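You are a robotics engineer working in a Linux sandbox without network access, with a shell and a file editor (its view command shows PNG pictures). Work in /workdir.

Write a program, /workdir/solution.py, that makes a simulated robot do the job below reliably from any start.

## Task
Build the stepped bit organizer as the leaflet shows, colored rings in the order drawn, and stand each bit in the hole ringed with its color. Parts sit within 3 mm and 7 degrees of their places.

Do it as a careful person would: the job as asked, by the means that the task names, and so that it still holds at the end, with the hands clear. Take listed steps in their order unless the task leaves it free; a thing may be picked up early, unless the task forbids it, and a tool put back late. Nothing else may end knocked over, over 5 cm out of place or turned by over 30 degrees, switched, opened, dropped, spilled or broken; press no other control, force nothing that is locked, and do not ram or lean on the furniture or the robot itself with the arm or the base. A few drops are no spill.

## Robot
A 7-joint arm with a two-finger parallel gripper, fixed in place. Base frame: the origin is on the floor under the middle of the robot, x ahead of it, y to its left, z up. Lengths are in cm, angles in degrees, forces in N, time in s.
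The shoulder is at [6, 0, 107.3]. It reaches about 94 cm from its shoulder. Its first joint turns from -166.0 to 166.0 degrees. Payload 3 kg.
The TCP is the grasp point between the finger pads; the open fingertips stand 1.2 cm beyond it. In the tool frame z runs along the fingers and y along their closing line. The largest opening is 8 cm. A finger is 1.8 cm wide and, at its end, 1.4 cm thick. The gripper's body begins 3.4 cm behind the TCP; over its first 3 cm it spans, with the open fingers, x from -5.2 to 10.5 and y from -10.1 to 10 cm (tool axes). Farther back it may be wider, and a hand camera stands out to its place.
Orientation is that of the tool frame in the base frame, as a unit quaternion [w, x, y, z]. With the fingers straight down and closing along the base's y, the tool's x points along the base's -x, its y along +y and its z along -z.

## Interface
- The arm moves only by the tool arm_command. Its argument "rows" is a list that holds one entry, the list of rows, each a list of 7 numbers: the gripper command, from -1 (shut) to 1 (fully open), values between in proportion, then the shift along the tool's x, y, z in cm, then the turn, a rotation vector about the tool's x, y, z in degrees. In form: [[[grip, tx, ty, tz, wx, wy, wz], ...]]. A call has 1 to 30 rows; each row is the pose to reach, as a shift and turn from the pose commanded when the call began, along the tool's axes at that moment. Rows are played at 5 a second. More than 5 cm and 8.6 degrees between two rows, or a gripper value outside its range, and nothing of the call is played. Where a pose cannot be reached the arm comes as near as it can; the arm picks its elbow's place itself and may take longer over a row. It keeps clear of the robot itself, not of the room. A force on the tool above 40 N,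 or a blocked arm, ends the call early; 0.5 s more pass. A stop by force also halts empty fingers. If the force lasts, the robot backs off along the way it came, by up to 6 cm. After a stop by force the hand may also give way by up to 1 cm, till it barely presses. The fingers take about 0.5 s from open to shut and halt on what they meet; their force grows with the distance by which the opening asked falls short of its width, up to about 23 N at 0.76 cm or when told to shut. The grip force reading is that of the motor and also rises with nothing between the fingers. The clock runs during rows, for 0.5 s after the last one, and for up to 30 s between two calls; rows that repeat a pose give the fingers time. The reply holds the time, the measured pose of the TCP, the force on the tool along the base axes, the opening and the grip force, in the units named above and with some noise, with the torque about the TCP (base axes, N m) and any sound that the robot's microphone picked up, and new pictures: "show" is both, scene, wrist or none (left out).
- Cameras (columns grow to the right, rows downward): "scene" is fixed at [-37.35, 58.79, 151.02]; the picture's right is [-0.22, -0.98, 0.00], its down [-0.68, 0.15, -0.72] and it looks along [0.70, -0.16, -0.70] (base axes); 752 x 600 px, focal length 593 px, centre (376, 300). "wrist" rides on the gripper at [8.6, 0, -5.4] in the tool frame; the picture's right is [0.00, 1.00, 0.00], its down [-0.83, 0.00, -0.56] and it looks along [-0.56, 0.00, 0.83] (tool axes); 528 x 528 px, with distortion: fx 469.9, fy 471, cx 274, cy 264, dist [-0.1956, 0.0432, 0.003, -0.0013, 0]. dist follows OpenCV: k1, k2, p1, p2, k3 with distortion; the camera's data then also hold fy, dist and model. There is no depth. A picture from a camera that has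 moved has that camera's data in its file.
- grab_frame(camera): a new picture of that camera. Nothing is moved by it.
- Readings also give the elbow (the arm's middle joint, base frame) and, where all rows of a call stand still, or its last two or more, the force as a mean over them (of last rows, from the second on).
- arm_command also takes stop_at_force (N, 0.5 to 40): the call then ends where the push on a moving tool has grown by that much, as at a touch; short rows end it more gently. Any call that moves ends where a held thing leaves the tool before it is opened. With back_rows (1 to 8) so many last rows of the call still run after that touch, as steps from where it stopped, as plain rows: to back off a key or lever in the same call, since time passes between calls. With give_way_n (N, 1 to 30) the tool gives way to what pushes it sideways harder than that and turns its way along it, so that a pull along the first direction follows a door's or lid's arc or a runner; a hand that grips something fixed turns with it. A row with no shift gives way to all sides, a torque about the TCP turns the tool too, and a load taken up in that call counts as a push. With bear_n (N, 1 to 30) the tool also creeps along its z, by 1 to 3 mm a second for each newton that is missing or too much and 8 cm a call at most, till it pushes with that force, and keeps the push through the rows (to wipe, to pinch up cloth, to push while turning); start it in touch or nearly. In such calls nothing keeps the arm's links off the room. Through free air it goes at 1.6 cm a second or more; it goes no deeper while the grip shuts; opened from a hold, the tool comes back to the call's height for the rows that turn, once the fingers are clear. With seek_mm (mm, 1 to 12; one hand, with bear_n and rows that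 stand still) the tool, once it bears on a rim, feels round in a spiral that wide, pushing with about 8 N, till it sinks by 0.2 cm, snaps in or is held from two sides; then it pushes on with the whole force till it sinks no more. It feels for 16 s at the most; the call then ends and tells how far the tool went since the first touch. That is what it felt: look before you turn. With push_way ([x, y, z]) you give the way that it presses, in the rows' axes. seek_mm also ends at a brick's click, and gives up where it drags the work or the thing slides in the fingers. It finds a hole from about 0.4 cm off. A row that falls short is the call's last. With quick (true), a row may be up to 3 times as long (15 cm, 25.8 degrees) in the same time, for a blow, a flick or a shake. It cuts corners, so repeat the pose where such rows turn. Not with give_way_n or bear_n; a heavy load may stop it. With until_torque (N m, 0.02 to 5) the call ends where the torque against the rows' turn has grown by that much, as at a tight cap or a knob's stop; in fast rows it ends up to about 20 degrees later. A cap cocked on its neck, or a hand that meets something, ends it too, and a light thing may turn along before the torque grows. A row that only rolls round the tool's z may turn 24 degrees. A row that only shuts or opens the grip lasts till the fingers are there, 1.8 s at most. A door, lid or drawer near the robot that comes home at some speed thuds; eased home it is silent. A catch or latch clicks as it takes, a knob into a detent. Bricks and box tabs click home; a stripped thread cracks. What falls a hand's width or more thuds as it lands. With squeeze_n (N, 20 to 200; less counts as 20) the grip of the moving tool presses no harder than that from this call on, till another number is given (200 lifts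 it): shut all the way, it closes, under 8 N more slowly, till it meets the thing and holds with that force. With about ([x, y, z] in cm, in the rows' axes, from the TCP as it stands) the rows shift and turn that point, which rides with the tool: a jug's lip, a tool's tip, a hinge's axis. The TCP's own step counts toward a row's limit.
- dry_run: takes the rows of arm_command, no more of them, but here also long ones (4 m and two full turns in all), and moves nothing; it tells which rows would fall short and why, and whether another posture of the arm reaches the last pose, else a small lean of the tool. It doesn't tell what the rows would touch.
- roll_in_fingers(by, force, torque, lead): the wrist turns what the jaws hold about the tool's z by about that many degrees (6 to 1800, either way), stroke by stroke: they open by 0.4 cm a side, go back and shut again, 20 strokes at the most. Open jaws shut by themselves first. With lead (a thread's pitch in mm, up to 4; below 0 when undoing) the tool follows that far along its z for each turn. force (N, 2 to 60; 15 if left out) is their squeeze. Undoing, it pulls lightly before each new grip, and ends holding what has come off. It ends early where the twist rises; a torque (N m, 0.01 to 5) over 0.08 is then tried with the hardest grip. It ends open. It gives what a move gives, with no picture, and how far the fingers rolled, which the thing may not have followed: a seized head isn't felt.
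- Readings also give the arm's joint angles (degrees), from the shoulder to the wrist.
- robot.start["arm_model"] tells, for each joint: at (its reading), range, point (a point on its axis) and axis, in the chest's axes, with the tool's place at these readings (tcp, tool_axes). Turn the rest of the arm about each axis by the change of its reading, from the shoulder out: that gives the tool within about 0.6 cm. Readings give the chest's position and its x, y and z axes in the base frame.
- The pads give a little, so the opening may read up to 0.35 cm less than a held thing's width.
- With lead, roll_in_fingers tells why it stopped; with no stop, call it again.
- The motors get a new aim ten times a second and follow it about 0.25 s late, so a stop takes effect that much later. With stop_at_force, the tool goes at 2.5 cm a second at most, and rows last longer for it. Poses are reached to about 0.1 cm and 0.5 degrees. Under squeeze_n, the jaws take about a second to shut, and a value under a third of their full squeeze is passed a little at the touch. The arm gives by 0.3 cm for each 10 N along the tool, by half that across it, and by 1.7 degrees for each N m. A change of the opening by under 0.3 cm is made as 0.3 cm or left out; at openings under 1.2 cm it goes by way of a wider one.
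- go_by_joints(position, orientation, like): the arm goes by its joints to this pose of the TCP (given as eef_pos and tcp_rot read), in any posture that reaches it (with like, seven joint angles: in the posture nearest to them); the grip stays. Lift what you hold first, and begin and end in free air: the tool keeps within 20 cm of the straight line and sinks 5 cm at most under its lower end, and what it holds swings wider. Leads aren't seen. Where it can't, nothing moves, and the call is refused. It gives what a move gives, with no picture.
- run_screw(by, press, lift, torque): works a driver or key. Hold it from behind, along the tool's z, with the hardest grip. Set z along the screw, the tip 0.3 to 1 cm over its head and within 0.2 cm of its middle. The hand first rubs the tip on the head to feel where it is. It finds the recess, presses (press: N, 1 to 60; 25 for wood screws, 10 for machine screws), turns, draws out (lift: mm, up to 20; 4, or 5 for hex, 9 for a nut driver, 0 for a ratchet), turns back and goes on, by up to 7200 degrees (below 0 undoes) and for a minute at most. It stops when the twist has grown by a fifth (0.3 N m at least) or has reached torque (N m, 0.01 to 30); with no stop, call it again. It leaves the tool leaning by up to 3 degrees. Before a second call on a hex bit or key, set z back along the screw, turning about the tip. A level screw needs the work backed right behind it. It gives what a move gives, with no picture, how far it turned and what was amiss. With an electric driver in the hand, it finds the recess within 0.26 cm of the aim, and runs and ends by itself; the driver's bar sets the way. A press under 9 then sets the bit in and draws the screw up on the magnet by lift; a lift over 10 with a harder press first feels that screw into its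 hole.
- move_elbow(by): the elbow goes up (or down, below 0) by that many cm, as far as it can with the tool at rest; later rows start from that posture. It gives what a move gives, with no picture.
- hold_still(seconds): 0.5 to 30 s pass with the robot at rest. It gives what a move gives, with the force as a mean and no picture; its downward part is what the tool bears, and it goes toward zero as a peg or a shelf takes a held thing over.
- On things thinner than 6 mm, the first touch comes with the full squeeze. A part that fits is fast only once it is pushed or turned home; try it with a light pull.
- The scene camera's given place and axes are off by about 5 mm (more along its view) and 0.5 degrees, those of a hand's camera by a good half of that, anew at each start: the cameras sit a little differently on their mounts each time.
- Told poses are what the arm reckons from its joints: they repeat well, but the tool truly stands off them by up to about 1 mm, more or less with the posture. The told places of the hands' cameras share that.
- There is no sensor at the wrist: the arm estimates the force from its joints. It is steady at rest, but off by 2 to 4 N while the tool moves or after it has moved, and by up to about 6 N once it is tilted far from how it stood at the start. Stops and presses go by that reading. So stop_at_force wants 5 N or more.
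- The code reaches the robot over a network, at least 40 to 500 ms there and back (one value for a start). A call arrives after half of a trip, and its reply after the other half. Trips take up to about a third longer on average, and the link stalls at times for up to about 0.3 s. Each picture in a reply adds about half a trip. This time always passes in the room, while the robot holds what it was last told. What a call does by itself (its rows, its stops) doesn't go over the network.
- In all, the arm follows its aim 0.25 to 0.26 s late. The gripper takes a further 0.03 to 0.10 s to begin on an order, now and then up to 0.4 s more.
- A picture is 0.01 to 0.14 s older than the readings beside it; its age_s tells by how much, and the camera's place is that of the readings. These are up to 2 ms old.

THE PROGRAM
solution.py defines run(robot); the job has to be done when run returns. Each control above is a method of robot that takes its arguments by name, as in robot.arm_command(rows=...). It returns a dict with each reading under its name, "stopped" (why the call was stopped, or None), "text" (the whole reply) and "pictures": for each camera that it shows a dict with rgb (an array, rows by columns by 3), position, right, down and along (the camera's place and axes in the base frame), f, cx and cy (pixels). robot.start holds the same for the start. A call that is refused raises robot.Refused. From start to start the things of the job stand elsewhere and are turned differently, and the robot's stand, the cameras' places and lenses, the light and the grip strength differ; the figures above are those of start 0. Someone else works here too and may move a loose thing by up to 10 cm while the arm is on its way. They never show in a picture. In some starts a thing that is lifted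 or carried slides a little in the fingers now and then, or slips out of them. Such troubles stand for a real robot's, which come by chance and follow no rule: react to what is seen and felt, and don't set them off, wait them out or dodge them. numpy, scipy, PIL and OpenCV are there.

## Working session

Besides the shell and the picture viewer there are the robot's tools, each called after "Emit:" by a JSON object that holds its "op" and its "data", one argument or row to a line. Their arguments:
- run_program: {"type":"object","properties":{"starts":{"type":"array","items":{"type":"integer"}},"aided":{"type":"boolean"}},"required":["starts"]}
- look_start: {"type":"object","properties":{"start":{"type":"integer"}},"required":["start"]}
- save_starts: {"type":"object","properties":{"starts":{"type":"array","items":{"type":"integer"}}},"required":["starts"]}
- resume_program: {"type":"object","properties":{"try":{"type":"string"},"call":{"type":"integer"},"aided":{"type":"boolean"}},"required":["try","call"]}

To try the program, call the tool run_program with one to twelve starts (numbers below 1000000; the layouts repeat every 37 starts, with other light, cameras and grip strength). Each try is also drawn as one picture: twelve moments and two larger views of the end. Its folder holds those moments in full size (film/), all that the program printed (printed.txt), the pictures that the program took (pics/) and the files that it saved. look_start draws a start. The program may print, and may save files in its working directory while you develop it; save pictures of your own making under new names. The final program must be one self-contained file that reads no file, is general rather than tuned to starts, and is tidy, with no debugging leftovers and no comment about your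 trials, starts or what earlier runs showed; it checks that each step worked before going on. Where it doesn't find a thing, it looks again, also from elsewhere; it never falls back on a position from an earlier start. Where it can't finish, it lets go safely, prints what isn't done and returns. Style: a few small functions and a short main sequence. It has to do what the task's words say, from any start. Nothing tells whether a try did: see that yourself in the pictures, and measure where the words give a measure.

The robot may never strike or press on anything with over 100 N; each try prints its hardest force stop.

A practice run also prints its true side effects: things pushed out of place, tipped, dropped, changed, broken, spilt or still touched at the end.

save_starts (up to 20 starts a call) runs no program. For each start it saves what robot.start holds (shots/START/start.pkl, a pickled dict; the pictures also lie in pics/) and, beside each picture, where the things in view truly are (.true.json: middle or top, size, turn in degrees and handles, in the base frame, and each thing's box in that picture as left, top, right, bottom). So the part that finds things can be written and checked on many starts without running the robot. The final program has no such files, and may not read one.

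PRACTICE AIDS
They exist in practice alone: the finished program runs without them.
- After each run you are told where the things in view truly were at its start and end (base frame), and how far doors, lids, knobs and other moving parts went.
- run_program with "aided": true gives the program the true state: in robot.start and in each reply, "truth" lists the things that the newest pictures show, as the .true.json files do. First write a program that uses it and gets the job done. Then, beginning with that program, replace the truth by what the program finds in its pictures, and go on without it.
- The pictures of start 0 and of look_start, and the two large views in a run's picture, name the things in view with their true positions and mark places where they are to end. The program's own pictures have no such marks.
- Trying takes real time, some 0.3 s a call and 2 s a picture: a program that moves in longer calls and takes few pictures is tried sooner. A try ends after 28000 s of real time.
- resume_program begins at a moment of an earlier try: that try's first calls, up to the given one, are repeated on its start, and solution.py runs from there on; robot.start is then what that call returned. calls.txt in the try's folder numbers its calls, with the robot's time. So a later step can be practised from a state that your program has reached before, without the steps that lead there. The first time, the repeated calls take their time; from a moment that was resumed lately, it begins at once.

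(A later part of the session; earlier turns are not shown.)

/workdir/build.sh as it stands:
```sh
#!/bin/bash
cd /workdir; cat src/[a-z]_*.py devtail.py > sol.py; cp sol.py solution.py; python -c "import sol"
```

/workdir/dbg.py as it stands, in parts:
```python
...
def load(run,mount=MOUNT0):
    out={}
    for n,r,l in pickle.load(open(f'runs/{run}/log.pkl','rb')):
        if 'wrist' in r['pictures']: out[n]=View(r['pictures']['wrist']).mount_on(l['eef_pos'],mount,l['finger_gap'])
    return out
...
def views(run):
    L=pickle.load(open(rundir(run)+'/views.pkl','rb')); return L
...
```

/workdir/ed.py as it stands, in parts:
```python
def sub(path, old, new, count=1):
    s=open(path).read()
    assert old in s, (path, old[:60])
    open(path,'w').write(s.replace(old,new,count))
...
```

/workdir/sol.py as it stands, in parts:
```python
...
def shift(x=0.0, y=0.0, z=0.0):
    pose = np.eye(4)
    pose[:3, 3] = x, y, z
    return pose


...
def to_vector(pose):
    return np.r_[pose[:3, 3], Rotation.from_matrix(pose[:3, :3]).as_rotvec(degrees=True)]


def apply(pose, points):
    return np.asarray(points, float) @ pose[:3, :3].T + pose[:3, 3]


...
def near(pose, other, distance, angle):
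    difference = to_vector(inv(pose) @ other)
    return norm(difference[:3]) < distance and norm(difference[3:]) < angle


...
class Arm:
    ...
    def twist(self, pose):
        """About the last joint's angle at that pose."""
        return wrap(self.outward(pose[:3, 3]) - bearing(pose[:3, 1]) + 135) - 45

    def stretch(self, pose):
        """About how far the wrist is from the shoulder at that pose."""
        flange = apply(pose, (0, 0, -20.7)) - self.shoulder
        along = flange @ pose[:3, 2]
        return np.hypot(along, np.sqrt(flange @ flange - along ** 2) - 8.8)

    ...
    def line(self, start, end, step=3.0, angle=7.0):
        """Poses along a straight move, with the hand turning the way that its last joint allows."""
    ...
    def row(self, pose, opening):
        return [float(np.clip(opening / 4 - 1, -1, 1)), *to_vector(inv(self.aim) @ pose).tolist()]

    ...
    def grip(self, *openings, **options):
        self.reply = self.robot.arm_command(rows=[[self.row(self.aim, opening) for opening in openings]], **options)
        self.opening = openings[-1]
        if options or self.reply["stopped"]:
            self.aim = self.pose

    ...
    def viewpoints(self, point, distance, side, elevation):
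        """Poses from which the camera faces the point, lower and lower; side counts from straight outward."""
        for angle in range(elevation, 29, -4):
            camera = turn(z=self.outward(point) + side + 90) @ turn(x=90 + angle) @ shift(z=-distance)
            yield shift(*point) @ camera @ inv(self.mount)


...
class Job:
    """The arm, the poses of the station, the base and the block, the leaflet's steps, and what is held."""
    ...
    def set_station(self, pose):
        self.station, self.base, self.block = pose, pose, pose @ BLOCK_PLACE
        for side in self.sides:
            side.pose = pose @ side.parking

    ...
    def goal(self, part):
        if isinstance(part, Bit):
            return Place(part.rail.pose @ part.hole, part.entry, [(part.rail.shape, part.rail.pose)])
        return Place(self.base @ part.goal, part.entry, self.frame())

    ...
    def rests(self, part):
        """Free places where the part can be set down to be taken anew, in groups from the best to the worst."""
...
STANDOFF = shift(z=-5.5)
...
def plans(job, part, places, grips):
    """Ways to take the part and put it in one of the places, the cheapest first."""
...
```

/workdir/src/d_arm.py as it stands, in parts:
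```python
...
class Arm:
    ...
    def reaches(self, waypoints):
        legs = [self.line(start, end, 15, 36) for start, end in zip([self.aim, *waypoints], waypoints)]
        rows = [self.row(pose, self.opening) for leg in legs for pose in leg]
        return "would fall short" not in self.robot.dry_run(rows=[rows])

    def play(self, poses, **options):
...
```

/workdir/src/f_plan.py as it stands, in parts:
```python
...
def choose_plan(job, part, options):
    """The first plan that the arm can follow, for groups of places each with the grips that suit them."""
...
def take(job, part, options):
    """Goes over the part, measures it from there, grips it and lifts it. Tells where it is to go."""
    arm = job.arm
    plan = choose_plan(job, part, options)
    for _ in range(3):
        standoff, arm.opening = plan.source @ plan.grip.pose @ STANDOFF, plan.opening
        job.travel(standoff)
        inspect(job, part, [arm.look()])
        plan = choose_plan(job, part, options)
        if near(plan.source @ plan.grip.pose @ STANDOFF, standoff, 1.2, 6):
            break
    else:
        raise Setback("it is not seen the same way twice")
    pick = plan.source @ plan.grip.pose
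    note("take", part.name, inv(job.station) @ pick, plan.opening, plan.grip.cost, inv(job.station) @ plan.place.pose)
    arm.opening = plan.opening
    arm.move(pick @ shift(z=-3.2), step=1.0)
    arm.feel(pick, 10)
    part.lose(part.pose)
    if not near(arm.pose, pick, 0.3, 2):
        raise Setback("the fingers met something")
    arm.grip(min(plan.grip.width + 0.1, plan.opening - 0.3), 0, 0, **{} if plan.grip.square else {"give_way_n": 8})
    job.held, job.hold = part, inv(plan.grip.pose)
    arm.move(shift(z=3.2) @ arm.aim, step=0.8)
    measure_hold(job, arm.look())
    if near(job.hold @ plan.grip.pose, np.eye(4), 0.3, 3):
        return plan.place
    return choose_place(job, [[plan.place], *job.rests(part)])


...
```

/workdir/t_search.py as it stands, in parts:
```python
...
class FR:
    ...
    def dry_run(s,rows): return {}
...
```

```bash
cd /workdir && cat t_search.py t_bits.py t_bits2.py | head -150; head -40 runs/020_start5/notes.txt | cut -c1-200
```

```text
from dbg import *
class FR:
    def __init__(s,i): s.start=pickle.load(open(f'/workdir/shots/{i}/start.pkl','rb'))
    def dry_run(s,rows): return {}
def state(run,k,i=0):
    j=Job(FR(i)); L=views(run); d=L[k]; j.set_station(d['station'])
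    for p in j.parts: p.pose=d['poses'][p.name]
    return j,L
if __name__=='__main__':
  for run,i in (('runs/013_start5',5),('runs/013_start2',2),('runs/013_start16',16)):
    j,L=state(run,7,i); V=[getview(L[k]) for k in (7,8)]
    for p in j.rails+j.sides[:1]:
        p.pose=None
        for a in p.lies:
            t=time.time(); o=j.solids()
            g=[x for v in V for x in spot_part(p,a,v,j.station@shift(-36,-3,MAT_Z-0.5),o,2)]; t1=time.time()
            s,pose=best_fit(p,g,V,(0.5,0.5,0.6,6,2,1.5),o)
            print(p.name,to_vector(a)[3:],len(g),round(s,2),None if pose is None else to_vector(inv(j.station)@pose).round(1),round(t1-t,1),round(time.time()-t1,1))
            if s>0.72: p.pose=pose; break
from t_search import *
CASES=[('runs/018_start25',25,'white',56),('runs/018_start25',25,'teal',79),('runs/018_start25',25,'brown',85),('runs/018_start25',25,'black',103),('runs/018_start25',25,'green',136),('runs/018_start25',25,'grey',156),('runs/019_start10',10,'pink',82)]
def setup(run,st,c,k):
    j,L=state(run,k,st); V=[getview(L[i]) for i in (k-1,k)]
    for p in j.parts: p.done=p.pose is not None and norm((p.pose-j.base@p.goal)[:3,3])<0.5
    b=[b for b in j.bits if b.colour==c][0]; b.pose=None
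    h=V[1].pose; point=h[:3,3]+h[:3,2]*(h[2,3]-75.5)/-h[2,2]
    j.arm.aim=V[1].hand
    return j,V,b,point
if __name__=='__main__':
    ims=[]; found={}
    for case in CASES:
        j,V,b,point=setup(*case); t=time.time()
        mat = apply(j.station, plan_grid((38, 14), 1.0).reshape(-1, 3) + (0, -5, MAT_Z + 0.2))
        H=spot_heads(b.colour,V,point,mat,j.obstacles()); t1=time.time()
        sol._LOG.clear(); locate(j,b,V,point)
        print(case[2],[apply(inv(j.station),h).round(1).tolist() for h in H],round(t1-t,1),round(time.time()-t1,1),sol._LOG[-1][7:], None if b.pose is None else round(lean(b.pose)))
        found[case]=b.pose
        if b.pose is not None:
            for v in V:
                im=draw(v,[(b.shape,b.pose)],scale=2); c=(2*v.project(apply(b.pose,(0,0,3)))).astype(int); im=cv2.copyMakeBorder(im,130,130,130,130,0); ims.append(im[c[1]:c[1]+260,c[0]:c[0]+260])
    pickle.dump(found,open('tmp/found.pkl','wb'))
    montage(ims,'/workdir/tmp/m.png',6,1)
from t_bits import *
found=pickle.load(open('tmp/found.pkl','rb'))
for case in CASES:
    j,V,b,point=setup(*case); b.pose=found[case]; t=time.time()
    try:
        p=choose_plan(j,b); g=p.grip
        print(case[2],'pitch',to_vector(inv(FINGERS_DOWN)@g.pose)[4].round(),'cost',g.cost,'open',round(p.opening,1),'pick lean',round(180-lean(p.source@g.pose)),'place',to_vector(inv(j.station)@p.place.pose).round(1),'put lean',round(180-lean(p.place.pose@g.pose)),round(time.time()-t,1))
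    except Setback as e: print(case[2],e,round(time.time()-t,1))
    else:
        for _ in range(2):
            if near(p.place.pose,j.goal(b).pose,0.1,400): break
            b.pose=p.place.pose; t=time.time(); p=choose_plan(j,b); g=p.grip
            print('   then pitch',to_vector(inv(FINGERS_DOWN)@g.pose)[4].round(),'cost',g.cost,'pick lean',round(180-lean(p.source@g.pose)),'place',to_vector(inv(j.station)@p.place.pose).round(1),'put lean',round(180-lean(p.place.pose@g.pose)),round(time.time()-t,1))
23s v4 calibrate [ 0.04 -0.23  0.   -0.    0.    0.04  0.   -0.26 -0.    0.01 -0.08 -0.06] 0.94
32s v6 track [-0.02 -0.01 -0.    0.    0.    0.03] 0.87
32s v6 bit white 2 0.04
32s v6 bit yellow 11 0.10
32s v6 bit teal 5 0.39
32s v6 bit brown 7 0.22
32s v6 bit black 1 0.05
32s v6 bit red 10 0.06
32s v6 bit purple 4 0.19
32s v6 bit pink 6 0.16
32s v6 bit green 8 0.14
32s v6 bit orange 3 0.25
32s v6 bit blue 0 0.07
32s v6 bit grey 9 0.12
43s v8 locate five hole rail 0.85 [-30.5   -2.99   0.17  -0.02  -0.14  90.  ]
43s v8 locate four hole rail 0.93 [-42.28   2.14  -0.77  22.52 -22.34 -87.6 ]
43s v8 locate three hole rail 0.74 [-24.2   -2.98   0.17   0.09  -0.02  90.02]
59s v9 inspect left side 0.78 [-0.01  0.02 -0.   -0.09 -0.02 -0.03]
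59s v9 take left side [ -18.51    0.63    2.79  127.2  -127.28    0.12] 2.60 0.00 [-11.9   0.   -1.2  -0.    0.   -0. ]
67s v10 hold [ 0.11  0.05 -0.16  0.03 -0.51  0.06] 0.86 1.15
67s v10 DROPS {'white bit': (0, 0, 1), 'black bit': (-9, -8, 3), 'green bit': (-10, 3, 2)}
70s v11 hold [ 0.    0.   -0.   -0.06  0.13 -0.06] 0.83 1.15
70s v11 place [ 0.02  0.    0.02  0.   -0.01 -0.03] 0.97
73s v12 hold [ 0.   -0.   -0.   -0.03 -0.11 -0.01] 0.83 1.15
73s v12 line up [ 0.    0.05 -0.01  0.34 -0.01 -0.11] [0.02 0.05 0.05]
76s v12 touch [-0.05 -0.01  0.2  -0.31 -0.29 -0.12]
77s v13 hold [ 0.    0.   -0.    0.04 -0.12  0.02] 0.83 1.15
77s v13 down [-0.06 -0.    0.2  -0.23 -0.13 -0.09] [-0.5, -1.0, 1.7]
81s v14 inspect left side 0.65 [-0.04  0.05 -0.   -0.12  0.06 -0.05]
81s v14 seated? [-0.04  0.05  0.02 -0.12  0.05 -0.05]
85s v15 inspect right side 0.72 [ 0.   -0.04 -0.01 -0.06 -0.02  0.04]
85s v15 take right side [  18.5     0.57    2.79  127.31 -127.21    0.09] 2.60 0.00 [11.92 -0.01 -1.2   0.   -0.   -0.03]
94s v16 hold [-0.03  0.05 -0.07 -0.1  -0.24  0.05] 0.86 1.15
97s v17 hold [ 0.    0.   -0.   -0.03  0.06 -0.  ] 0.79 1.15
97s v17 place [-0.05  0.    0.02  0.    0.01  0.04] 0.95
100s v18 hold [ 0.    0.   -0.    0.    0.06 -0.05] 0.81 1.15
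100s v18 line up [ 0.03  0.    0.03 -0.    0.05  0.08] [0.04 0.   0.03]
102s v18 touch [-0.    0.01  1.22  0.01 -0.11  0.07]
110s v19 hold [ 0.    0.   -0.    0.11 -0.12 -0.09] 0.83 1.15
110s v19 down [ 0.02  0.02  0.11  0.   -0.13 -0.03] [-0.3, -1.7, 0.7]
```

```bash
cd /workdir && grep -l "40 N" runs/0*/notes.txt; grep -n -B8 -A8 "40 N" runs/020_start*/notes.txt | cut -c1-220
```

```text
runs/020_start5/notes.txt
runs/020_start5/notes.txt-182-714s v95 line up [ 0.05 -0.03 -0.03 -0.41 -0.11  0.09] [0.05 0.03 0.03]
runs/020_start5/notes.txt-183-716s v95 touch [ 0.03 -0.03  1.58 -0.54 -0.18 -0.01]
runs/020_start5/notes.txt-184-723s v96 hold [-0.01  0.   -0.   -0.09  1.16  0.  ] 0.73 2.10
runs/020_start5/notes.txt-185-723s v96 down [-0.04  0.02  0.13  0.06  1.28  0.09] [1.0, -2.1, 1.0]
runs/020_start5/notes.txt-186-727s v97 inspect purple bit 0.81 [ 0.16  0.02  0.01  0.3   0.89 -0.  ]
runs/020_start5/notes.txt-187-727s v97 seated? [-0.02  0.16  0.06 -0.46  0.94 90.  ]
runs/020_start5/notes.txt-188-733s v98 inspect black bit 0.55 [ 0.06  0.05  0.    0.33 -0.37  0.  ]
runs/020_start5/notes.txt-189-733s v98 take black bit [ -26.53   -7.74   -0.41 -133.56  101.26   21.64] 1.50 8.80 [  -2.6     0.1     4.      0.      0.   -104.92]
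runs/020_start5/notes.txt:190:740s v98 GRIP stopped in row 1: the force on the tool passed its limit at 40 N (the readings are from after the stop); the commanded pose is now the measured one [-0.07 -0.11  0.03  0.25 -0.
runs/020_start5/notes.txt-191-742s v99 hold [-0.01  0.03 -0.13  0.04  0.36  0.22] 0.56 1.19
runs/020_start5/notes.txt-192-752s v100 hold [ 0.01  0.03  0.   -0.15  0.04 -0.1 ] 0.72 1.19
runs/020_start5/notes.txt-193-752s v100 place [-0.04  0.01  0.03 -0.    0.    0.09] 0.88
runs/020_start5/notes.txt-194-755s v101 hold [-0.02 -0.    0.02 -0.09 -2.55 -0.16] 0.69 1.19
runs/020_start5/notes.txt-195-755s v101 line up [ 0.21  0.03  0.01  0.1  -2.56  0.04] [0.21 0.03 0.01]
runs/020_start5/notes.txt-196-758s v101 touch [ 0.01 -0.04  1.54  0.04 -0.3  -0.01]
runs/020_start5/notes.txt-197-765s v102 hold [-0.16 -0.01  0.11  0.04 -0.7  -0.11] 0.90 1.19
runs/020_start5/notes.txt-198-765s v102 down [ 0.02 -0.03 -0.17  0.2  -0.87 -0.14] [0.7, -2.5, 3.2]
```

```bash
cd /workdir && grep -E "SETBACK|locate|take .*rail|DROPS" runs/020_start9/notes.txt | cut -c1-170 | head -70
```

```text
50s v8 locate five hole rail 0.88 [-30.49  -3.     0.12  -0.02  -0.13  89.99]
50s v8 locate four hole rail 0.90 [-46.75  -0.87  -0.45   0.17  -3.99   8.56]
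50s v8 locate three hole rail 0.79 [-24.19  -3.     0.13  -0.35  -0.52  89.98]
77s v10 DROPS {'white bit': (0, 0, 1), 'black bit': (-9, -8, 3), 'green bit': (-10, 3, 2)}
129s v21 take five hole rail [ -30.53   -3.05   -0.2  -127.22  127.25    0.08] 4.60 0.00 [ 0.   -4.6   3.2   0.   -0.    0.01]
158s v26 SETBACK install four hole rail no grip reaches it [ -0.03  -4.58   8.67  -0.04 179.96  -0.17]
164s v27 SETBACK install four hole rail no grip reaches it [ -0.03  -4.58   8.68  -0.04 179.96  -0.17]
170s v28 SETBACK install four hole rail no grip reaches it [ -0.03  -4.58   8.68  -0.04 179.96  -0.17]
175s v29 SETBACK install four hole rail no grip reaches it [ -0.03  -4.58   8.68  -0.04 179.96  -0.17]
180s v30 SETBACK install four hole rail no grip reaches it [ -0.03  -4.58   8.68  -0.04 179.96  -0.17]
186s v31 SETBACK install four hole rail no grip reaches it [ -0.03  -4.58   8.68  -0.04 179.96  -0.17]
191s v32 SETBACK install four hole rail no grip reaches it [ -0.03  -4.58   8.68  -0.04 179.96  -0.17]
197s v33 SETBACK install four hole rail no grip reaches it [ -0.03  -4.58   8.68  -0.04 179.96  -0.17]
219s v37 take four hole rail [ -38.85    0.19    0.74 -167.63  -15.12   17.03] 4.87 10.92 [-34.   -5.    0.1  -0.   -0.  -90. ]
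249s v42 take four hole rail [ -33.91   -4.94   -0.19 -126.74  127.74    0.07] 4.60 0.00 [-0.02  0.04  5.6   0.   -0.    0.03]
257s v42 SETBACK install four hole rail stopped in row 6: the held thing left the tool; the commanded pose is now the measured one [ -33.92   -4.93    2.99 -126.55  127.7
293s v49 locate four hole rail 0.88 [-33.94  -4.92   0.15   1.66  -1.54 -90.49]
302s v50 take four hole rail [ -33.97   -4.97   -0.19 -126.68  127.76    0.06] 4.60 0.00 [-0.01  0.03  5.6   0.   -0.    0.02]
344s v56 take three hole rail [ -24.22   -3.     -0.23 -127.28 -127.24   -0.1 ] 4.60 0.00 [-0.03  4.61  8.    0.   -0.    0.25]
352s v56 SETBACK install three hole rail stopped in row 6: the held thing left the tool; the commanded pose is now the measured one [-24.23  -2.98   3.01 127.35 126.97   
374s v59 locate three hole rail 0.92 [-24.61  -2.96   0.03   1.1    0.84  90.51]
383s v60 take three hole rail [ -24.58   -3.     -0.22  127.87 -126.68   -0.2 ] 4.60 0.00 [-0.03  4.61  8.    0.   -0.    0.25]
437s v68 SETBACK install white bit dropped on purpose [  24.91   -0.56    9.87  124.35 -124.87    6.72]
449s v71 locate white bit 0.65 [ 14.29   6.42  -0.73 122.09 -15.65 117.13]
449s v71 SETBACK install white bit no grip reaches it [ 26.27  -4.14  14.57 144.8  -97.99  10.48]
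552s v82 SETBACK install white bit no grip reaches it [   6.37    4.7    16.06 -127.46  126.95    0.07]
637s v92 SETBACK install white bit no grip reaches it [  29.97   -7.4     8.   -119.42  119.81   14.59]
720s v100 SETBACK install black bit dropped on purpose [  15.89  -14.08   11.87  124.45 -124.41    7.24]
732s v103 locate black bit 0.49 [ 17.73 -15.62  -0.94 -27.35 -90.32 -26.13]
764s v105 SETBACK install black bit stopped in row 22: the held thing left the tool; the commanded pose is now the measured one [ -24.56   -7.94    6.95 -116.04 -133.67  
767s v106 SETBACK survey_base there is no viewpoint [ -24.56   -8.27   12.43 -116.22 -133.52   -4.45]
797s v107 SETBACK survey_block there is no viewpoint [ -24.56   -8.27   12.43 -116.22 -133.52   -4.45]
916s v121 locate black bit 0.59 [-24.44  12.94  -1.1   69.78 -70.87  68.31]
916s v121 SETBACK install black bit no grip reaches it [-22.19  -5.73  14.55 171.64 -43.82  12.88]
933s v122 SETBACK install black bit no grip reaches it [-22.19  -5.73  14.55 171.64 -43.82  12.88]
1005s v130 SETBACK install green bit dropped on purpose [  24.93   -8.52   10.89  124.44 -124.63    6.79]
1017s v133 locate green bit 0.66 [ 25.31  -9.53   0.85 -66.18 -72.74 -64.88]
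1053s v136 SETBACK install green bit it is not seen the same way twice [  24.88   -5.64    7.04  131.84 -122.21    0.54]
1210s v159 SETBACK install green bit it is not seen the same way twice [  24.91   -5.78    7.06 -143.23 -108.4    -0.93]
1256s v163 SETBACK install green bit it is not seen the same way twice [  24.89   -5.73    7.03  131.99 -122.36    0.4 ]
```

```bash
cd /workdir && grep -n "dry_run" runs/020_start9/calls.txt | sed -n 1,40p | cut -c1-260; sed -n 1,5p runs/020_start9/calls.txt | cut -c1-400
```

```text
2:2 1.3 s dry_run
5:5 5.9 s dry_run
8:8 11.3 s dry_run
11:11 16.9 s dry_run
14:14 22.1 s dry_run
17:17 28.5 s dry_run
20:20 33.7 s dry_run
23:23 38.5 s dry_run
26:26 45.3 s dry_run
29:29 61.9 s dry_run
32:32 67.8 s dry_run
48:48 93.2 s dry_run
51:51 98.2 s dry_run
66:66 123.5 s dry_run
69:69 129.4 s dry_run
85:85 159.1 s dry_run
86:86 159.8 s dry_run
87:87 160.8 s dry_run
88:88 161.1 s dry_run
89:89 161.4 s dry_run
90:90 161.9 s dry_run
91:91 162.2 s dry_run
92:92 162.5 s dry_run
93:93 162.8 s dry_run
95:95 164.7 s dry_run
96:96 165.3 s dry_run
97:97 166.3 s dry_run
98:98 166.6 s dry_run
99:99 166.9 s dry_run
100:100 167.5 s dry_run
101:101 167.8 s dry_run
102:102 168.1 s dry_run
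103:103 168.4 s dry_run
105:105 170.2 s dry_run
106:106 170.8 s dry_run
107:107 171.8 s dry_run
108:108 172.1 s dry_run
109:109 172.4 s dry_run
110:110 172.9 s dry_run
111:111 173.2 s dry_run
1 0.9 s arm_command
2 1.3 s dry_run
3 4.1 s arm_command
4 5.3 s arm_command
5 5.9 s dry_run
```

```bash
cd /workdir && cat exlib.py | head -30; cat ex_reach.py | head -40; sed -n 80,86p runs/020_start9/calls.txt; python - <<'E'
import pickle,numpy as np
s=pickle.load(open('shots/9/start.pkl','rb'))
print(s['arm_model']); print(s['chest position'],s['joint angles'], s.keys())
E
```

```text
import numpy as np, pickle
from scipy.spatial.transform import Rotation as Rot
np.set_printoptions(precision=3,suppress=True,linewidth=200)
def pose(r):
    w,x,y,z=r['tcp_rot']; return Rot.from_quat([x,y,z,w]).as_matrix(), np.array(r['eef_pos'],float)
CAM=np.array([8.6,0,-5.4]); CR=Rot.from_matrix(np.array([[0,1,0],[-.827,0,-.562],[-.562,0,.827]]).T).as_matrix()
c=np.array([43.55,46.4,0]); u=np.array([1,-1,0])/2**.5; v=np.array([1,1,0])/2**.5; Z=np.array([0,0,1.])
W=lambda x,y,z: c+x*u+y*v+z*Z
def tool(az,tilt=0):
    a=np.radians(az); f=np.array([np.cos(a),np.sin(a),0])
    R=np.array([-f,np.cross(Z,f),-Z]).T
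    return R@Rot.from_euler('y',-tilt,degrees=True).as_matrix()
class A:
    def __init__(s,robot):
        s.r=robot; s.last=robot.start; s.g=robot.start['finger_gap']/4-1; s.log=[]; s.R,s.p=pose(s.last)
    def rep(s,tag=''):
        R1,p1=pose(s.last); l=s.last
        print(tag,'t',l['time_s'],'err',(p1-s.p).round(2),Rot.from_matrix(s.R.T@R1).as_rotvec(degrees=True).round(2),l['stopped'],'F',l['ft_force'],l['wrist_torque'],'gap',l['finger_gap'],l['finger_force'],[k for k in l if 'sound' in k])
    def go(s,R,p,hold=0,step=3,tag='go',**k):
        d=s.R.T@(p-s.p); w=Rot.from_matrix(s.R.T@R).as_rotvec(degrees=True)
        n=int(max(1,np.ceil(np.linalg.norm(d)/step),np.ceil(np.linalg.norm(w)/7)))
        rows=[[float(x) for x in [s.g,*(d*min(i/n,1)),*(w*min(i/n,1))]] for i in range(1,n+1+hold)]
        s.last=s.r.arm_command(rows=[rows],**k); s.R,s.p=R,np.array(p,float)
        s.rep(tag)
        if s.last['stopped']: print(s.last['text'][:200]); s.R,s.p=pose(s.last)
    def fine(s,R,p,n=2):
        for i in range(n):
            R1,p1=pose(s.last); s.go(R@R1.T@s.R,s.p+p-p1,hold=2,tag='fine')
            R1,p1=pose(s.last); print('   left',(p1-p).round(2),Rot.from_matrix(R.T@R1).as_rotvec(degrees=True).round(2))
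    def grip(s,gap,**k):
def run(robot):
    arm=Arm(robot)
    b=np.array([90.4,27.2]); d=arm.outward(np.r_[b,80])
    def pose(r,pitch,flip,z=80.1):
        return shift(*arm.shoulder[:2],z)@turn(z=d)@shift(r)@turn(y=-pitch)@FINGERS_DOWN@turn(z=flip)
    def text(ps):
        legs = [arm.line(start, end, 60, 80) for start, end in zip([arm.aim, *ps], ps)]
        rows = [arm.row(p, 8) for leg in legs for p in leg]
        return len(rows),robot.dry_run(rows=[rows])['text'][:230]
    for r,pitch,flip in ((75,0,180),(75,0,165),(85,35,180),(85,35,165),(88,45,180),(88,45,165),(88,45,150)):
        print(r,pitch,flip,round(arm.twist(pose(r,pitch,flip))),text([pose(60,pitch,flip,90),pose(r,pitch,flip)]))
    arm.move(pose(70,0,165,100)); print(arm.reply['joint angles'])
    arm.move(pose(85,40,165,100)); print(arm.reply['joint angles'])
    print(text([pose(88.9,40,165)]))
    arm.move(pose(85,40,180,100)); print(arm.reply['joint angles'])
    print(text([pose(88.9,40,180)]))
80 152.6 s arm_command
81 153.8 s arm_command
82 155.3 s arm_command
83 157.1 s arm_command
84 158.3 s arm_command
85 159.1 s dry_run
86 159.8 s dry_run
{'at': [74.63, -6.36, 0.88, 124.42, 0.12, 61.92, 75.51], 'range': [[-164.0, 164.0], [-99.0, 99.0], [-164.0, 164.0], [6.0, 174.0], [-164.0, 164.0], [-33.0, 179.0], [-209.0, 119.0]], 'point': [[6.0, 0.0, 0.0], [6.0, 0.0, 0.0], [5.07, -3.38, 31.41], [7.12, 4.56, 32.32], [16.59, 41.12, 21.54], [16.59, 41.12, 21.54], [18.8, 49.65, 10.84]], 'axis': [[0.0, 0.0, 1.0], [-0.9643, 0.265, 0.0], [-0.0294, -0.1068, 0.9938], [-0.9682, 0.2503, -0.0017], [0.2216, 0.8542, -0.4704], [-0.9679, 0.2513, 0.0002], [-0.0001, 0.0005, -1.0]], 'slides': [False, False, False, False, False, False, False], 'tcp': [18.8, 49.65, 0.84], 'tool_axes': [[-1.0, 0.0011, 0.0001], [0.0011, 1.0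, 0.0005], [-0.0001, 0.0005, -1.0]]}
[0.01, 0.01, 107.31] [74.6, -6.4, 0.9, 124.4, 0.1, 61.9, 75.5] dict_keys(['stopped', 'text', 'time_s', 'eef_pos', 'tcp_rot', 'ft_force', 'wrist_torque', 'finger_gap', 'finger_force', 'joint angles', 'elbow', 'chest position', 'chest axes', 'pictures', 'arm_model'])
```

```bash
cd /workdir && cat > ex_far.py <<'E'

def run(robot):
    job=Job(robot); L=_pickle.load(open('/workdir/runs/020_start9/views.pkl','rb')); d=L[26]
    job.set_station(d['station']); job.arm.mount=d['mount']
    for p in job.parts: p.pose=d['poses'][p.name]
    for p in job.sides+job.rails[:1]: p.done=True
    arm=job.arm; part=job.rails[1]; print(arm.reply['joint angles'],arm.reply['elbow'])
    direct = [job.goal(part)], [grip for grip in part.grips if grip.square]
    def text(ps):
        legs = [arm.line(start, end, 15, 36) for start, end in zip([arm.aim, *ps], ps)]
        rows = [arm.row(p, 8) for leg in legs for p in leg]
        r=robot.dry_run(rows=[rows])
        return [len(l) for l in legs],r['text'][:330]
    for places,grips in [direct] + [(rests, part.grips) for rests in job.rests(part)]:
        for plan in islice(plans(job, part, places, grips), 4):
            pick, put = plan.source @ plan.grip.pose, plan.place.pose @ plan.grip.pose
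            print(to_vector(inv(job.station)@pick).round(1),round(arm.stretch(pick),1),round(arm.twist(pick)),round(arm.twist(put)),text([pick @ STANDOFF, pick, shift(z=4) @ pick, shift(z=4) @ put, put]))
E
./build.sh; cat sol.py ex_far.py > solution.py
```

```text
(no output)
```

Emit:
{"op": "resume_program", "data": {
  "try": "020_start9",
  "call": 84
}}

```text
start 9: the program ran to its end; ended at 162 s after 6 calls; force stops 0; side effects: none; picture: runs/021_start9/film.png
truly, at the start (base frame, cm): stepped side middle [41.1, 63.0, 78.6], turned -45.0 degrees; stepped side middle [67.2, 36.8, 78.6], turned -45.0 degrees; pink cone stone middle [77.1, 30.5, 78.7], turned -45.0 degrees; green barrel stone middle [72.8, 19.1, 78.5], turned -45.0 degrees; orange bullet stone middle [77.4, 37.9, 78.7], turned -45.0 degrees; blue wheel stone middle [65.8, 26.2, 78.1], turned -45.0 degrees; grey cup stone middle [76.7, 23.0, 78.3], turned -45.0 degrees; five hole rail middle [32.6, 71.5, 76.5], turned 45.0 degrees; brown coarse drum middle [81.0, 34.3, 78.4], turned -45.0 degrees; black fine drum middle [69.6, 30.1, 78.3], turned -45.0 degrees; red flap sander middle [80.6, 26.9, 78.1], turned -45.0 degrees; purple abrasive buff middle [69.3, 22.7, 78.2], turned -45.0 degrees; four hole rail middle [22.7, 84.4, 76.0], turned -37.0 degrees; white felt bob middle [73.5, 34.0, 78.3], turned -45.0 degrees; yellow cotton mop middle [84.5, 30.8, 78.2], turned -45.0 degrees; teal rubber point middle [73.2, 26.6, 78.8], turned -45.0 degrees
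truly, at the end (base frame, cm): stepped side middle [47.9, 60.5, 80.4], turned -45.0 degrees; stepped side middle [64.7, 43.7, 80.4], turned -45.0 degrees; pink cone stone middle [77.1, 30.5, 78.7], turned -45.0 degrees; green barrel stone middle [72.8, 19.1, 78.5], turned -45.0 degrees; orange bullet stone middle [77.4, 37.9, 78.7], turned -45.0 degrees; blue wheel stone middle [65.8, 26.2, 78.1], turned -45.0 degrees; grey cup stone middle [76.7, 23.0, 78.3], turned -45.0 degrees; five hole rail middle [53.0, 48.8, 79.6], turned -45.0 degrees; brown coarse drum middle [81.0, 34.3, 78.4], turned -45.0 degrees; black fine drum middle [69.6, 30.1, 78.3], turned -45.0 degrees; red flap sander middle [80.6, 26.9, 78.1], turned -45.0 degrees; purple abrasive buff middle [69.3, 22.7, 78.2], turned -45.0 degrees; four hole rail middle [22.7, 84.4, 76.0], turned -37.0 degrees; white felt bob middle [73.5, 34.0, 78.3], turned -45.0 degrees; yellow cotton mop middle [84.5, 30.8, 78.2], turned -45.0 degrees; teal rubber point middle [73.2, 26.6, 78.8], turned -45.0 degrees
[70.6, 41.4, -28.7, 95.9, 24.8, 49.3, 76.5] [18.5, 23.5, 126.2]
[ -38.9    0.3    0.6 -167.5  -15.5   17.5] 70.3 -70 31 ([6, 1, 1, 3, 1], 'would fall short: row 6, 7, 8, 9 (row 6: the arm is stretched; short by 3.5 cm and 174.0 degrees; another posture of the arm reaches the last pose)')
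[ -38.9    0.3    0.6 -167.5  -15.5   17.5] 70.3 -70 31 ([6, 1, 1, 3, 1], 'would fall short: row 6, 7, 8, 9 (row 6: the arm is stretched; short by 3.5 cm and 174.0 degrees; another posture of the arm reaches the last pose)')
[ -46.8   -0.9    0.  -157.5  -16.9   17.5] 71.1 -66 83 ([6, 1, 1, 7, 1], 'would fall short: row 6, 7, 8, 9 (row 6: the arm is stretched; short by 5.5 cm and 233.0 degrees; another posture of the arm reaches the last pose)')
[ -42.8   -0.3    0.3 -157.4  -12.9   -3.2] 70.9 -69 87 ([6, 1, 1, 7, 1], 'would fall short: row 6, 7, 8, 9 (row 6: the arm is stretched; short by 5.8 cm and 259.0 degrees; another posture of the arm reaches the last pose)')
[ -42.8   -0.3    0.3 -157.5  -16.9   17.5] 69.5 -69 87 ([6, 1, 1, 7, 1], 'would fall short: row 6, 7, 8, 9 (row 6: the arm is stretched; short by 4.5 cm and 208.0 degrees; another posture of the arm reaches the last pose)')
[ -46.8   -0.9    0.  -157.5  -16.9   17.5] 71.1 -66 83 ([6, 1, 1, 7, 1], 'would fall short: row 6, 7, 8, 9 (row 6: the arm is stretched; short by 5.5 cm and 233.0 degrees; another posture of the arm reaches the last pose)')
```

```bash
cd /workdir && awk '$2>760 && $2<772' runs/020_start9/calls.txt | head -12; grep -n -A12 "^732s" runs/020_start9/notes.txt | cut -c1-200 | head -20
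cat > ex_far.py <<'E'

def run(robot):
    job=Job(robot); L=_pickle.load(open('/workdir/runs/020_start9/views.pkl','rb')); d=L[106]
    job.set_station(d['station']); job.arm.mount=d['mount']
    for p in job.parts: p.pose=d['poses'][p.name]
    arm=job.arm; print(arm.reply['joint angles'],arm.reply['elbow'],arm.twist(arm.aim))
    def text(ps):
        legs = [arm.line(start, end, 15, 36) for start, end in zip([arm.aim, *ps], ps)]
        rows = [arm.row(p, 8) for leg in legs for p in leg]
        r=robot.dry_run(rows=[rows])
        return [len(l) for l in legs],r['text'][:330]
    for side in (-35,0,35):
        pose=next(arm.viewpoints(apply(job.base,(0,0,4)),36,side,62)); print(side,arm.twist(pose),text([pose]))
    r=robot.move_elbow(by=30); print(r['text'][:400]); print(r['joint angles'],r['elbow'])
    for side in (-35,0,35):
        pose=next(arm.viewpoints(apply(job.base,(0,0,4)),36,side,62)); print(side,arm.twist(pose),text([pose]))
E
cat sol.py ex_far.py > solution.py
```

```text
439 763.5 s arm_command
440 764.6 s arm_command
441 766.6 s arm_command
442 766.8 s dry_run
443 767.1 s dry_run
444 767.4 s dry_run
445 767.7 s dry_run
446 767.9 s dry_run
447 768.2 s dry_run
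448 768.5 s dry_run
449 768.8 s dry_run
450 769.0 s dry_run
183:732s v103 locate black bit 0.49 [ 17.73 -15.62  -0.94 -27.35 -90.32 -26.13]
184-744s v104 inspect black bit 0.44 [-0.08  0.01 -0.    0.32 -0.01 -0.  ]
185-744s v104 take black bit [ 14.5  -13.47  -0.44 171.53 -51.73   4.97] 2.70 8.20 [-27.61  -3.73  -1.25  58.11  75.73 -58.11]
186-754s v104 GRIP None [ 0.01  0.   -0.01 -0.   -0.   -0.  ] [1.0, -0.2, 2.0] 1.16
187-757s v105 hold [ 0.08  0.01 -0.   -0.02 -3.91 -0.06] 0.51 1.16
188-764s v105 STOP stopped in row 22: the held thing left the tool; the commanded pose is now the measured one [0.7, -0.5, 1.8]
189-764s v105 SETBACK install black bit stopped in row 22: the held thing left the tool; the commanded pose is now the measured one [ -24.56   -7.94    6.95 -116.04 -133.67   -4.45]
190-767s v106 SETBACK survey_base there is no viewpoint [ -24.56   -8.27   12.43 -116.22 -133.52   -4.45]
191-797s v107 SETBACK survey_block there is no viewpoint [ -24.56   -8.27   12.43 -116.22 -133.52   -4.45]
192-840s v109 inspect red bit 0.83 [-0.06 -0.02  0.   -0.02 -0.31 -0.  ]
193-846s v110 inspect red bit 0.90 [ 0.03  0.03  0.   -0.46  0.07  0.  ]
194-846s v110 take red bit [  34.98   -0.44    2.7   127.16 -127.16    0.8 ] 3.60 0.00 [ 2.61  0.08  4.   -0.   -0.   90.1 ]
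195-856s v111 hold [-0.04  0.01 -0.02 -0.26  0.37  0.  ] 0.79 2.08
```

Emit:
{"op": "resume_program", "data": {
  "try": "020_start9",
  "call": 441
}}

```text
start 9: the program ran to its end; ended at 768 s after 7 calls; force stops 0; side effects: rack rail1 on the floor; picture: runs/022_start9/film.png
truly, at the start (base frame, cm): stepped side middle [41.1, 63.0, 78.6], turned -45.0 degrees; stepped side middle [67.2, 36.8, 78.6], turned -45.0 degrees; pink cone stone middle [77.1, 30.5, 78.7], turned -45.0 degrees; green barrel stone middle [72.8, 19.1, 78.5], turned -45.0 degrees; orange bullet stone middle [77.4, 37.9, 78.7], turned -45.0 degrees; blue wheel stone middle [65.8, 26.2, 78.1], turned -45.0 degrees; grey cup stone middle [76.7, 23.0, 78.3], turned -45.0 degrees; five hole rail middle [32.6, 71.5, 76.5], turned 45.0 degrees; brown coarse drum middle [81.0, 34.3, 78.4], turned -45.0 degrees; black fine drum middle [69.6, 30.1, 78.3], turned -45.0 degrees; red flap sander middle [80.6, 26.9, 78.1], turned -45.0 degrees; purple abrasive buff middle [69.3, 22.7, 78.2], turned -45.0 degrees; four hole rail middle [22.7, 84.4, 76.0], turned -37.0 degrees; white felt bob middle [73.5, 34.0, 78.3], turned -45.0 degrees; yellow cotton mop middle [84.5, 30.8, 78.2], turned -45.0 degrees; teal rubber point middle [73.2, 26.6, 78.8], turned -45.0 degrees
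truly, at the end (base frame, cm): stepped side middle [47.7, 60.2, 80.4], turned -45.0 degrees; stepped side middle [64.5, 43.4, 80.4], turned -45.0 degrees; pink cone stone middle [77.3, 30.5, 78.7], turned -46.0 degrees; green barrel stone middle [73.0, 19.1, 78.5], turned -45.0 degrees; orange bullet stone middle [74.9, 26.4, 78.2], turned -19.0 degrees; blue wheel stone middle [65.9, 26.2, 78.0], turned -47.0 degrees; grey cup stone middle [76.7, 23.0, 78.3], turned -45.0 degrees; five hole rail middle [52.8, 48.6, 79.6], turned -45.0 degrees; brown coarse drum middle [81.1, 34.4, 78.4], turned -45.0 degrees; black fine drum middle [69.6, 30.1, 78.3], turned -45.0 degrees; red flap sander middle [80.7, 26.9, 78.1], turned -45.0 degrees; purple abrasive buff middle [69.4, 22.7, 78.2], turned -46.0 degrees; white felt bob middle [73.3, 46.1, 76.5], turned 23.0 degrees; yellow cotton mop middle [61.9, 51.9, 79.6], turned 108.0 degrees; teal rubber point middle [73.1, 26.5, 78.8], turned -60.0 degrees; three hole rail middle [59.3, 55.0, 84.4], turned -45.0 degrees
[44.1, 34.7, 26.6, 96.3, -20.6, 49.6, -153.9] [20.71, 19.39, 129.1] -166.29044606614826
-35 39.058988086533134 ([7], 'would fall short: row 6, 7 (row 6: joint 7 at its end (1 is at the shoulder); short by 1.1 cm and 104.0 degrees; another posture of the arm reaches the last pose)')
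0 -0.30040123761739324 ([6], 'would fall short: row 6 (row 6: joint 7 at its end (1 is at the shoulder); short by 1.6 cm and 111.0 degrees; another posture of the arm reaches the last pose)')
35 -39.66511600845712 ([5], 'every row is in reach')
time_s: 767.1
eef_pos: [33.28, 63.42, 92.45]
tcp_rot: [-0.018, 0.894, 0.446, 0.032]
ft_force: [-0.1, 0.5, 0.1]
wrist_torque: [-0.05, -0.1, 0.06]
finger_gap: 0.0
finger_force: 26.9
joint angles: [52.2, 32.8, 17.0, 96.6, -13.2, 48.3, -158.2]
elbow: [18.72, 20.22, 129.61]
out of reach, approached as far as the arm can: row 1
chest position: [0.01, 0.01, 107.31]
chest axes: [[1.0, 0.0, 0.0], [0.0, 1.0
[52.2, 32.8, 17.0, 96.6, -13.2, 48.3, -158.2] [18.72, 20.22, 129.61]
-35 39.058988086533134 ([7], 'would fall short: row 6, 7 (row 6: joint 7 at its end (1 is at the shoulder); short by 1.1 cm and 104.0 degrees; another posture of the arm reaches the last pose)')
0 -0.30040123761739324 ([6], 'would fall short: row 6 (row 6: joint 7 at its end (1 is at the shoulder); short by 1.6 cm and 111.0 degrees; another posture of the arm reaches the last pose)')
35 -39.66511600845712 ([5], 'every row is in reach')
```

```bash
cd /workdir && grep -h -B3 -A3 "left the tool\|slipped" runs/019_start10/notes.txt | cut -c1-200 | head -30; for d in runs/01[3-9]_* runs/020*; do echo $d $(grep -h "SETBACK.*\(left the tool\|slipped\|does not lie\)" $d/notes.txt | awk '{print $1,$5,$6,$10,$11 ";"}'); done; cat slides.py
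```

```text
477s v78 inspect pink bit 0.61 [-0.02 -0.04 -0.    0.05 -0.57 -0.  ]
477s v78 take pink bit [  29.94   -0.55    2.7  -126.97  126.97   -0.58] 3.00 0.00 [-8.77 -4.58  1.6  -0.   -0.   90.1 ]
486s v79 hold [ 0.06  0.01 -0.03  0.12 -1.    0.  ] 0.95 1.50
489s v79 SETBACK install pink bit stopped in row 8: the held thing left the tool; the commanded pose is now the measured one [  22.46   -1.3    11.95 -126.98  126.69   -0.96]
500s v82 locate pink bit 0.52 [  15.34   -3.73   -0.49 -115.43  -38.53  -98.32]
500s v82 SETBACK install pink bit no grip reaches it [  24.15   -5.88   16.98  143.58 -100.58   10.4 ]
509s v84 inspect green bit 0.36 [-0.03 -0.04 -0.   -0.   -0.61  0.  ]
runs/013_start16
runs/013_start2 185s hole rail 5: the;
runs/013_start3
runs/013_start5
runs/014_start10
runs/014_start2 239s three hole row 3:;
runs/014_start20
runs/014_start3 147s right side 6: the;
runs/014_start32
runs/014_start5 577s orange bit lie in;
runs/015_start21
runs/016_start21
runs/017_start0
runs/017_start25
runs/017_start8
runs/018_start0
runs/018_start25
runs/018_start8
runs/019_start10 489s pink bit 8: the;
runs/019_start21
runs/019_start22
runs/019_start28
runs/019_start30
runs/019_start32
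runs/019_start5 162s four hole slipped out;
runs/019_start7
runs/019_start8
runs/019_start9 146s five hole row 6:;
runs/020_start21
runs/020_start31
runs/020_start5
runs/020_start7
runs/020_start8 126s five hole row 6:; 154s five hole row 5:; 244s four hole slipped out;
runs/020_start9 257s four hole row 6:; 352s three hole row 6:; 764s black bit 22: the;
import re,sys,glob,numpy as np
for r in sorted(sum([glob.glob(f'/workdir/runs/{int(a):03d}_*') for a in sys.argv[1:]],[])):
    name=None;prev=''
    for l in open(r+'/notes.txt'):
        m=re.search(r' take (\w+ \w+)',l)
        if m: name=m[1]
        m=re.search(r' hold \[(.*)\] (\S+)',l)
        if m:
            x=np.array(m[1].split(),float)
            if (np.abs(x[:3]).max()>0.17 or np.abs(x[3:]).max()>2.5) and name.split()[0] not in ("pink","orange","teal"): print(r.split('/')[-1][4:],l.split()[1],name,'after',prev,x,m[2])
        prev=l.split()[2] if len(l.split())>2 else ''grep: runs/015_start21/notes.txt: No such file or directory
grep: runs/016_start21/notes.txt: No such file or directory
```

```bash
cd /workdir && cat ed.py && python - <<'E'
from ed import *
sub('src/d_arm.py','''        rows = [self.row(pose, self.opening) for leg in legs for pose in leg]
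        return "would fall short" not in self.robot.dry_run(rows=[rows])
''','''        rows = np.array([self.row(pose, self.opening) for leg in legs for pose in leg])
        for before, rotation in zip(rows[:, 4:], rows[1:, 4:]):
            other_way = rotation * (1 - 360 / (norm(rotation) + 1e-9))
            if norm(other_way - before) < norm(rotation - before):
                rotation[:] = other_way
        return "would fall short" not in self.robot.dry_run(rows=[rows.tolist()])
''')
sub('src/f_plan.py','''        plan = choose_plan(job, part, options)
        if near(''','''        plan = choose_plan(job, part, [([plan.place], [plan.grip]), *options])
        if near(''')
E
./build.sh
```

```text
def sub(path, old, new, count=1):
    s=open(path).read()
    assert old in s, (path, old[:60])
    open(path,'w').write(s.replace(old,new,count))
def cut(path, start, end, new):
    s=open(path).read(); i=s.index(start); j=s.index(end,i) if end else len(s)
    open(path,'w').write(s[:i]+new+s[j:])
```

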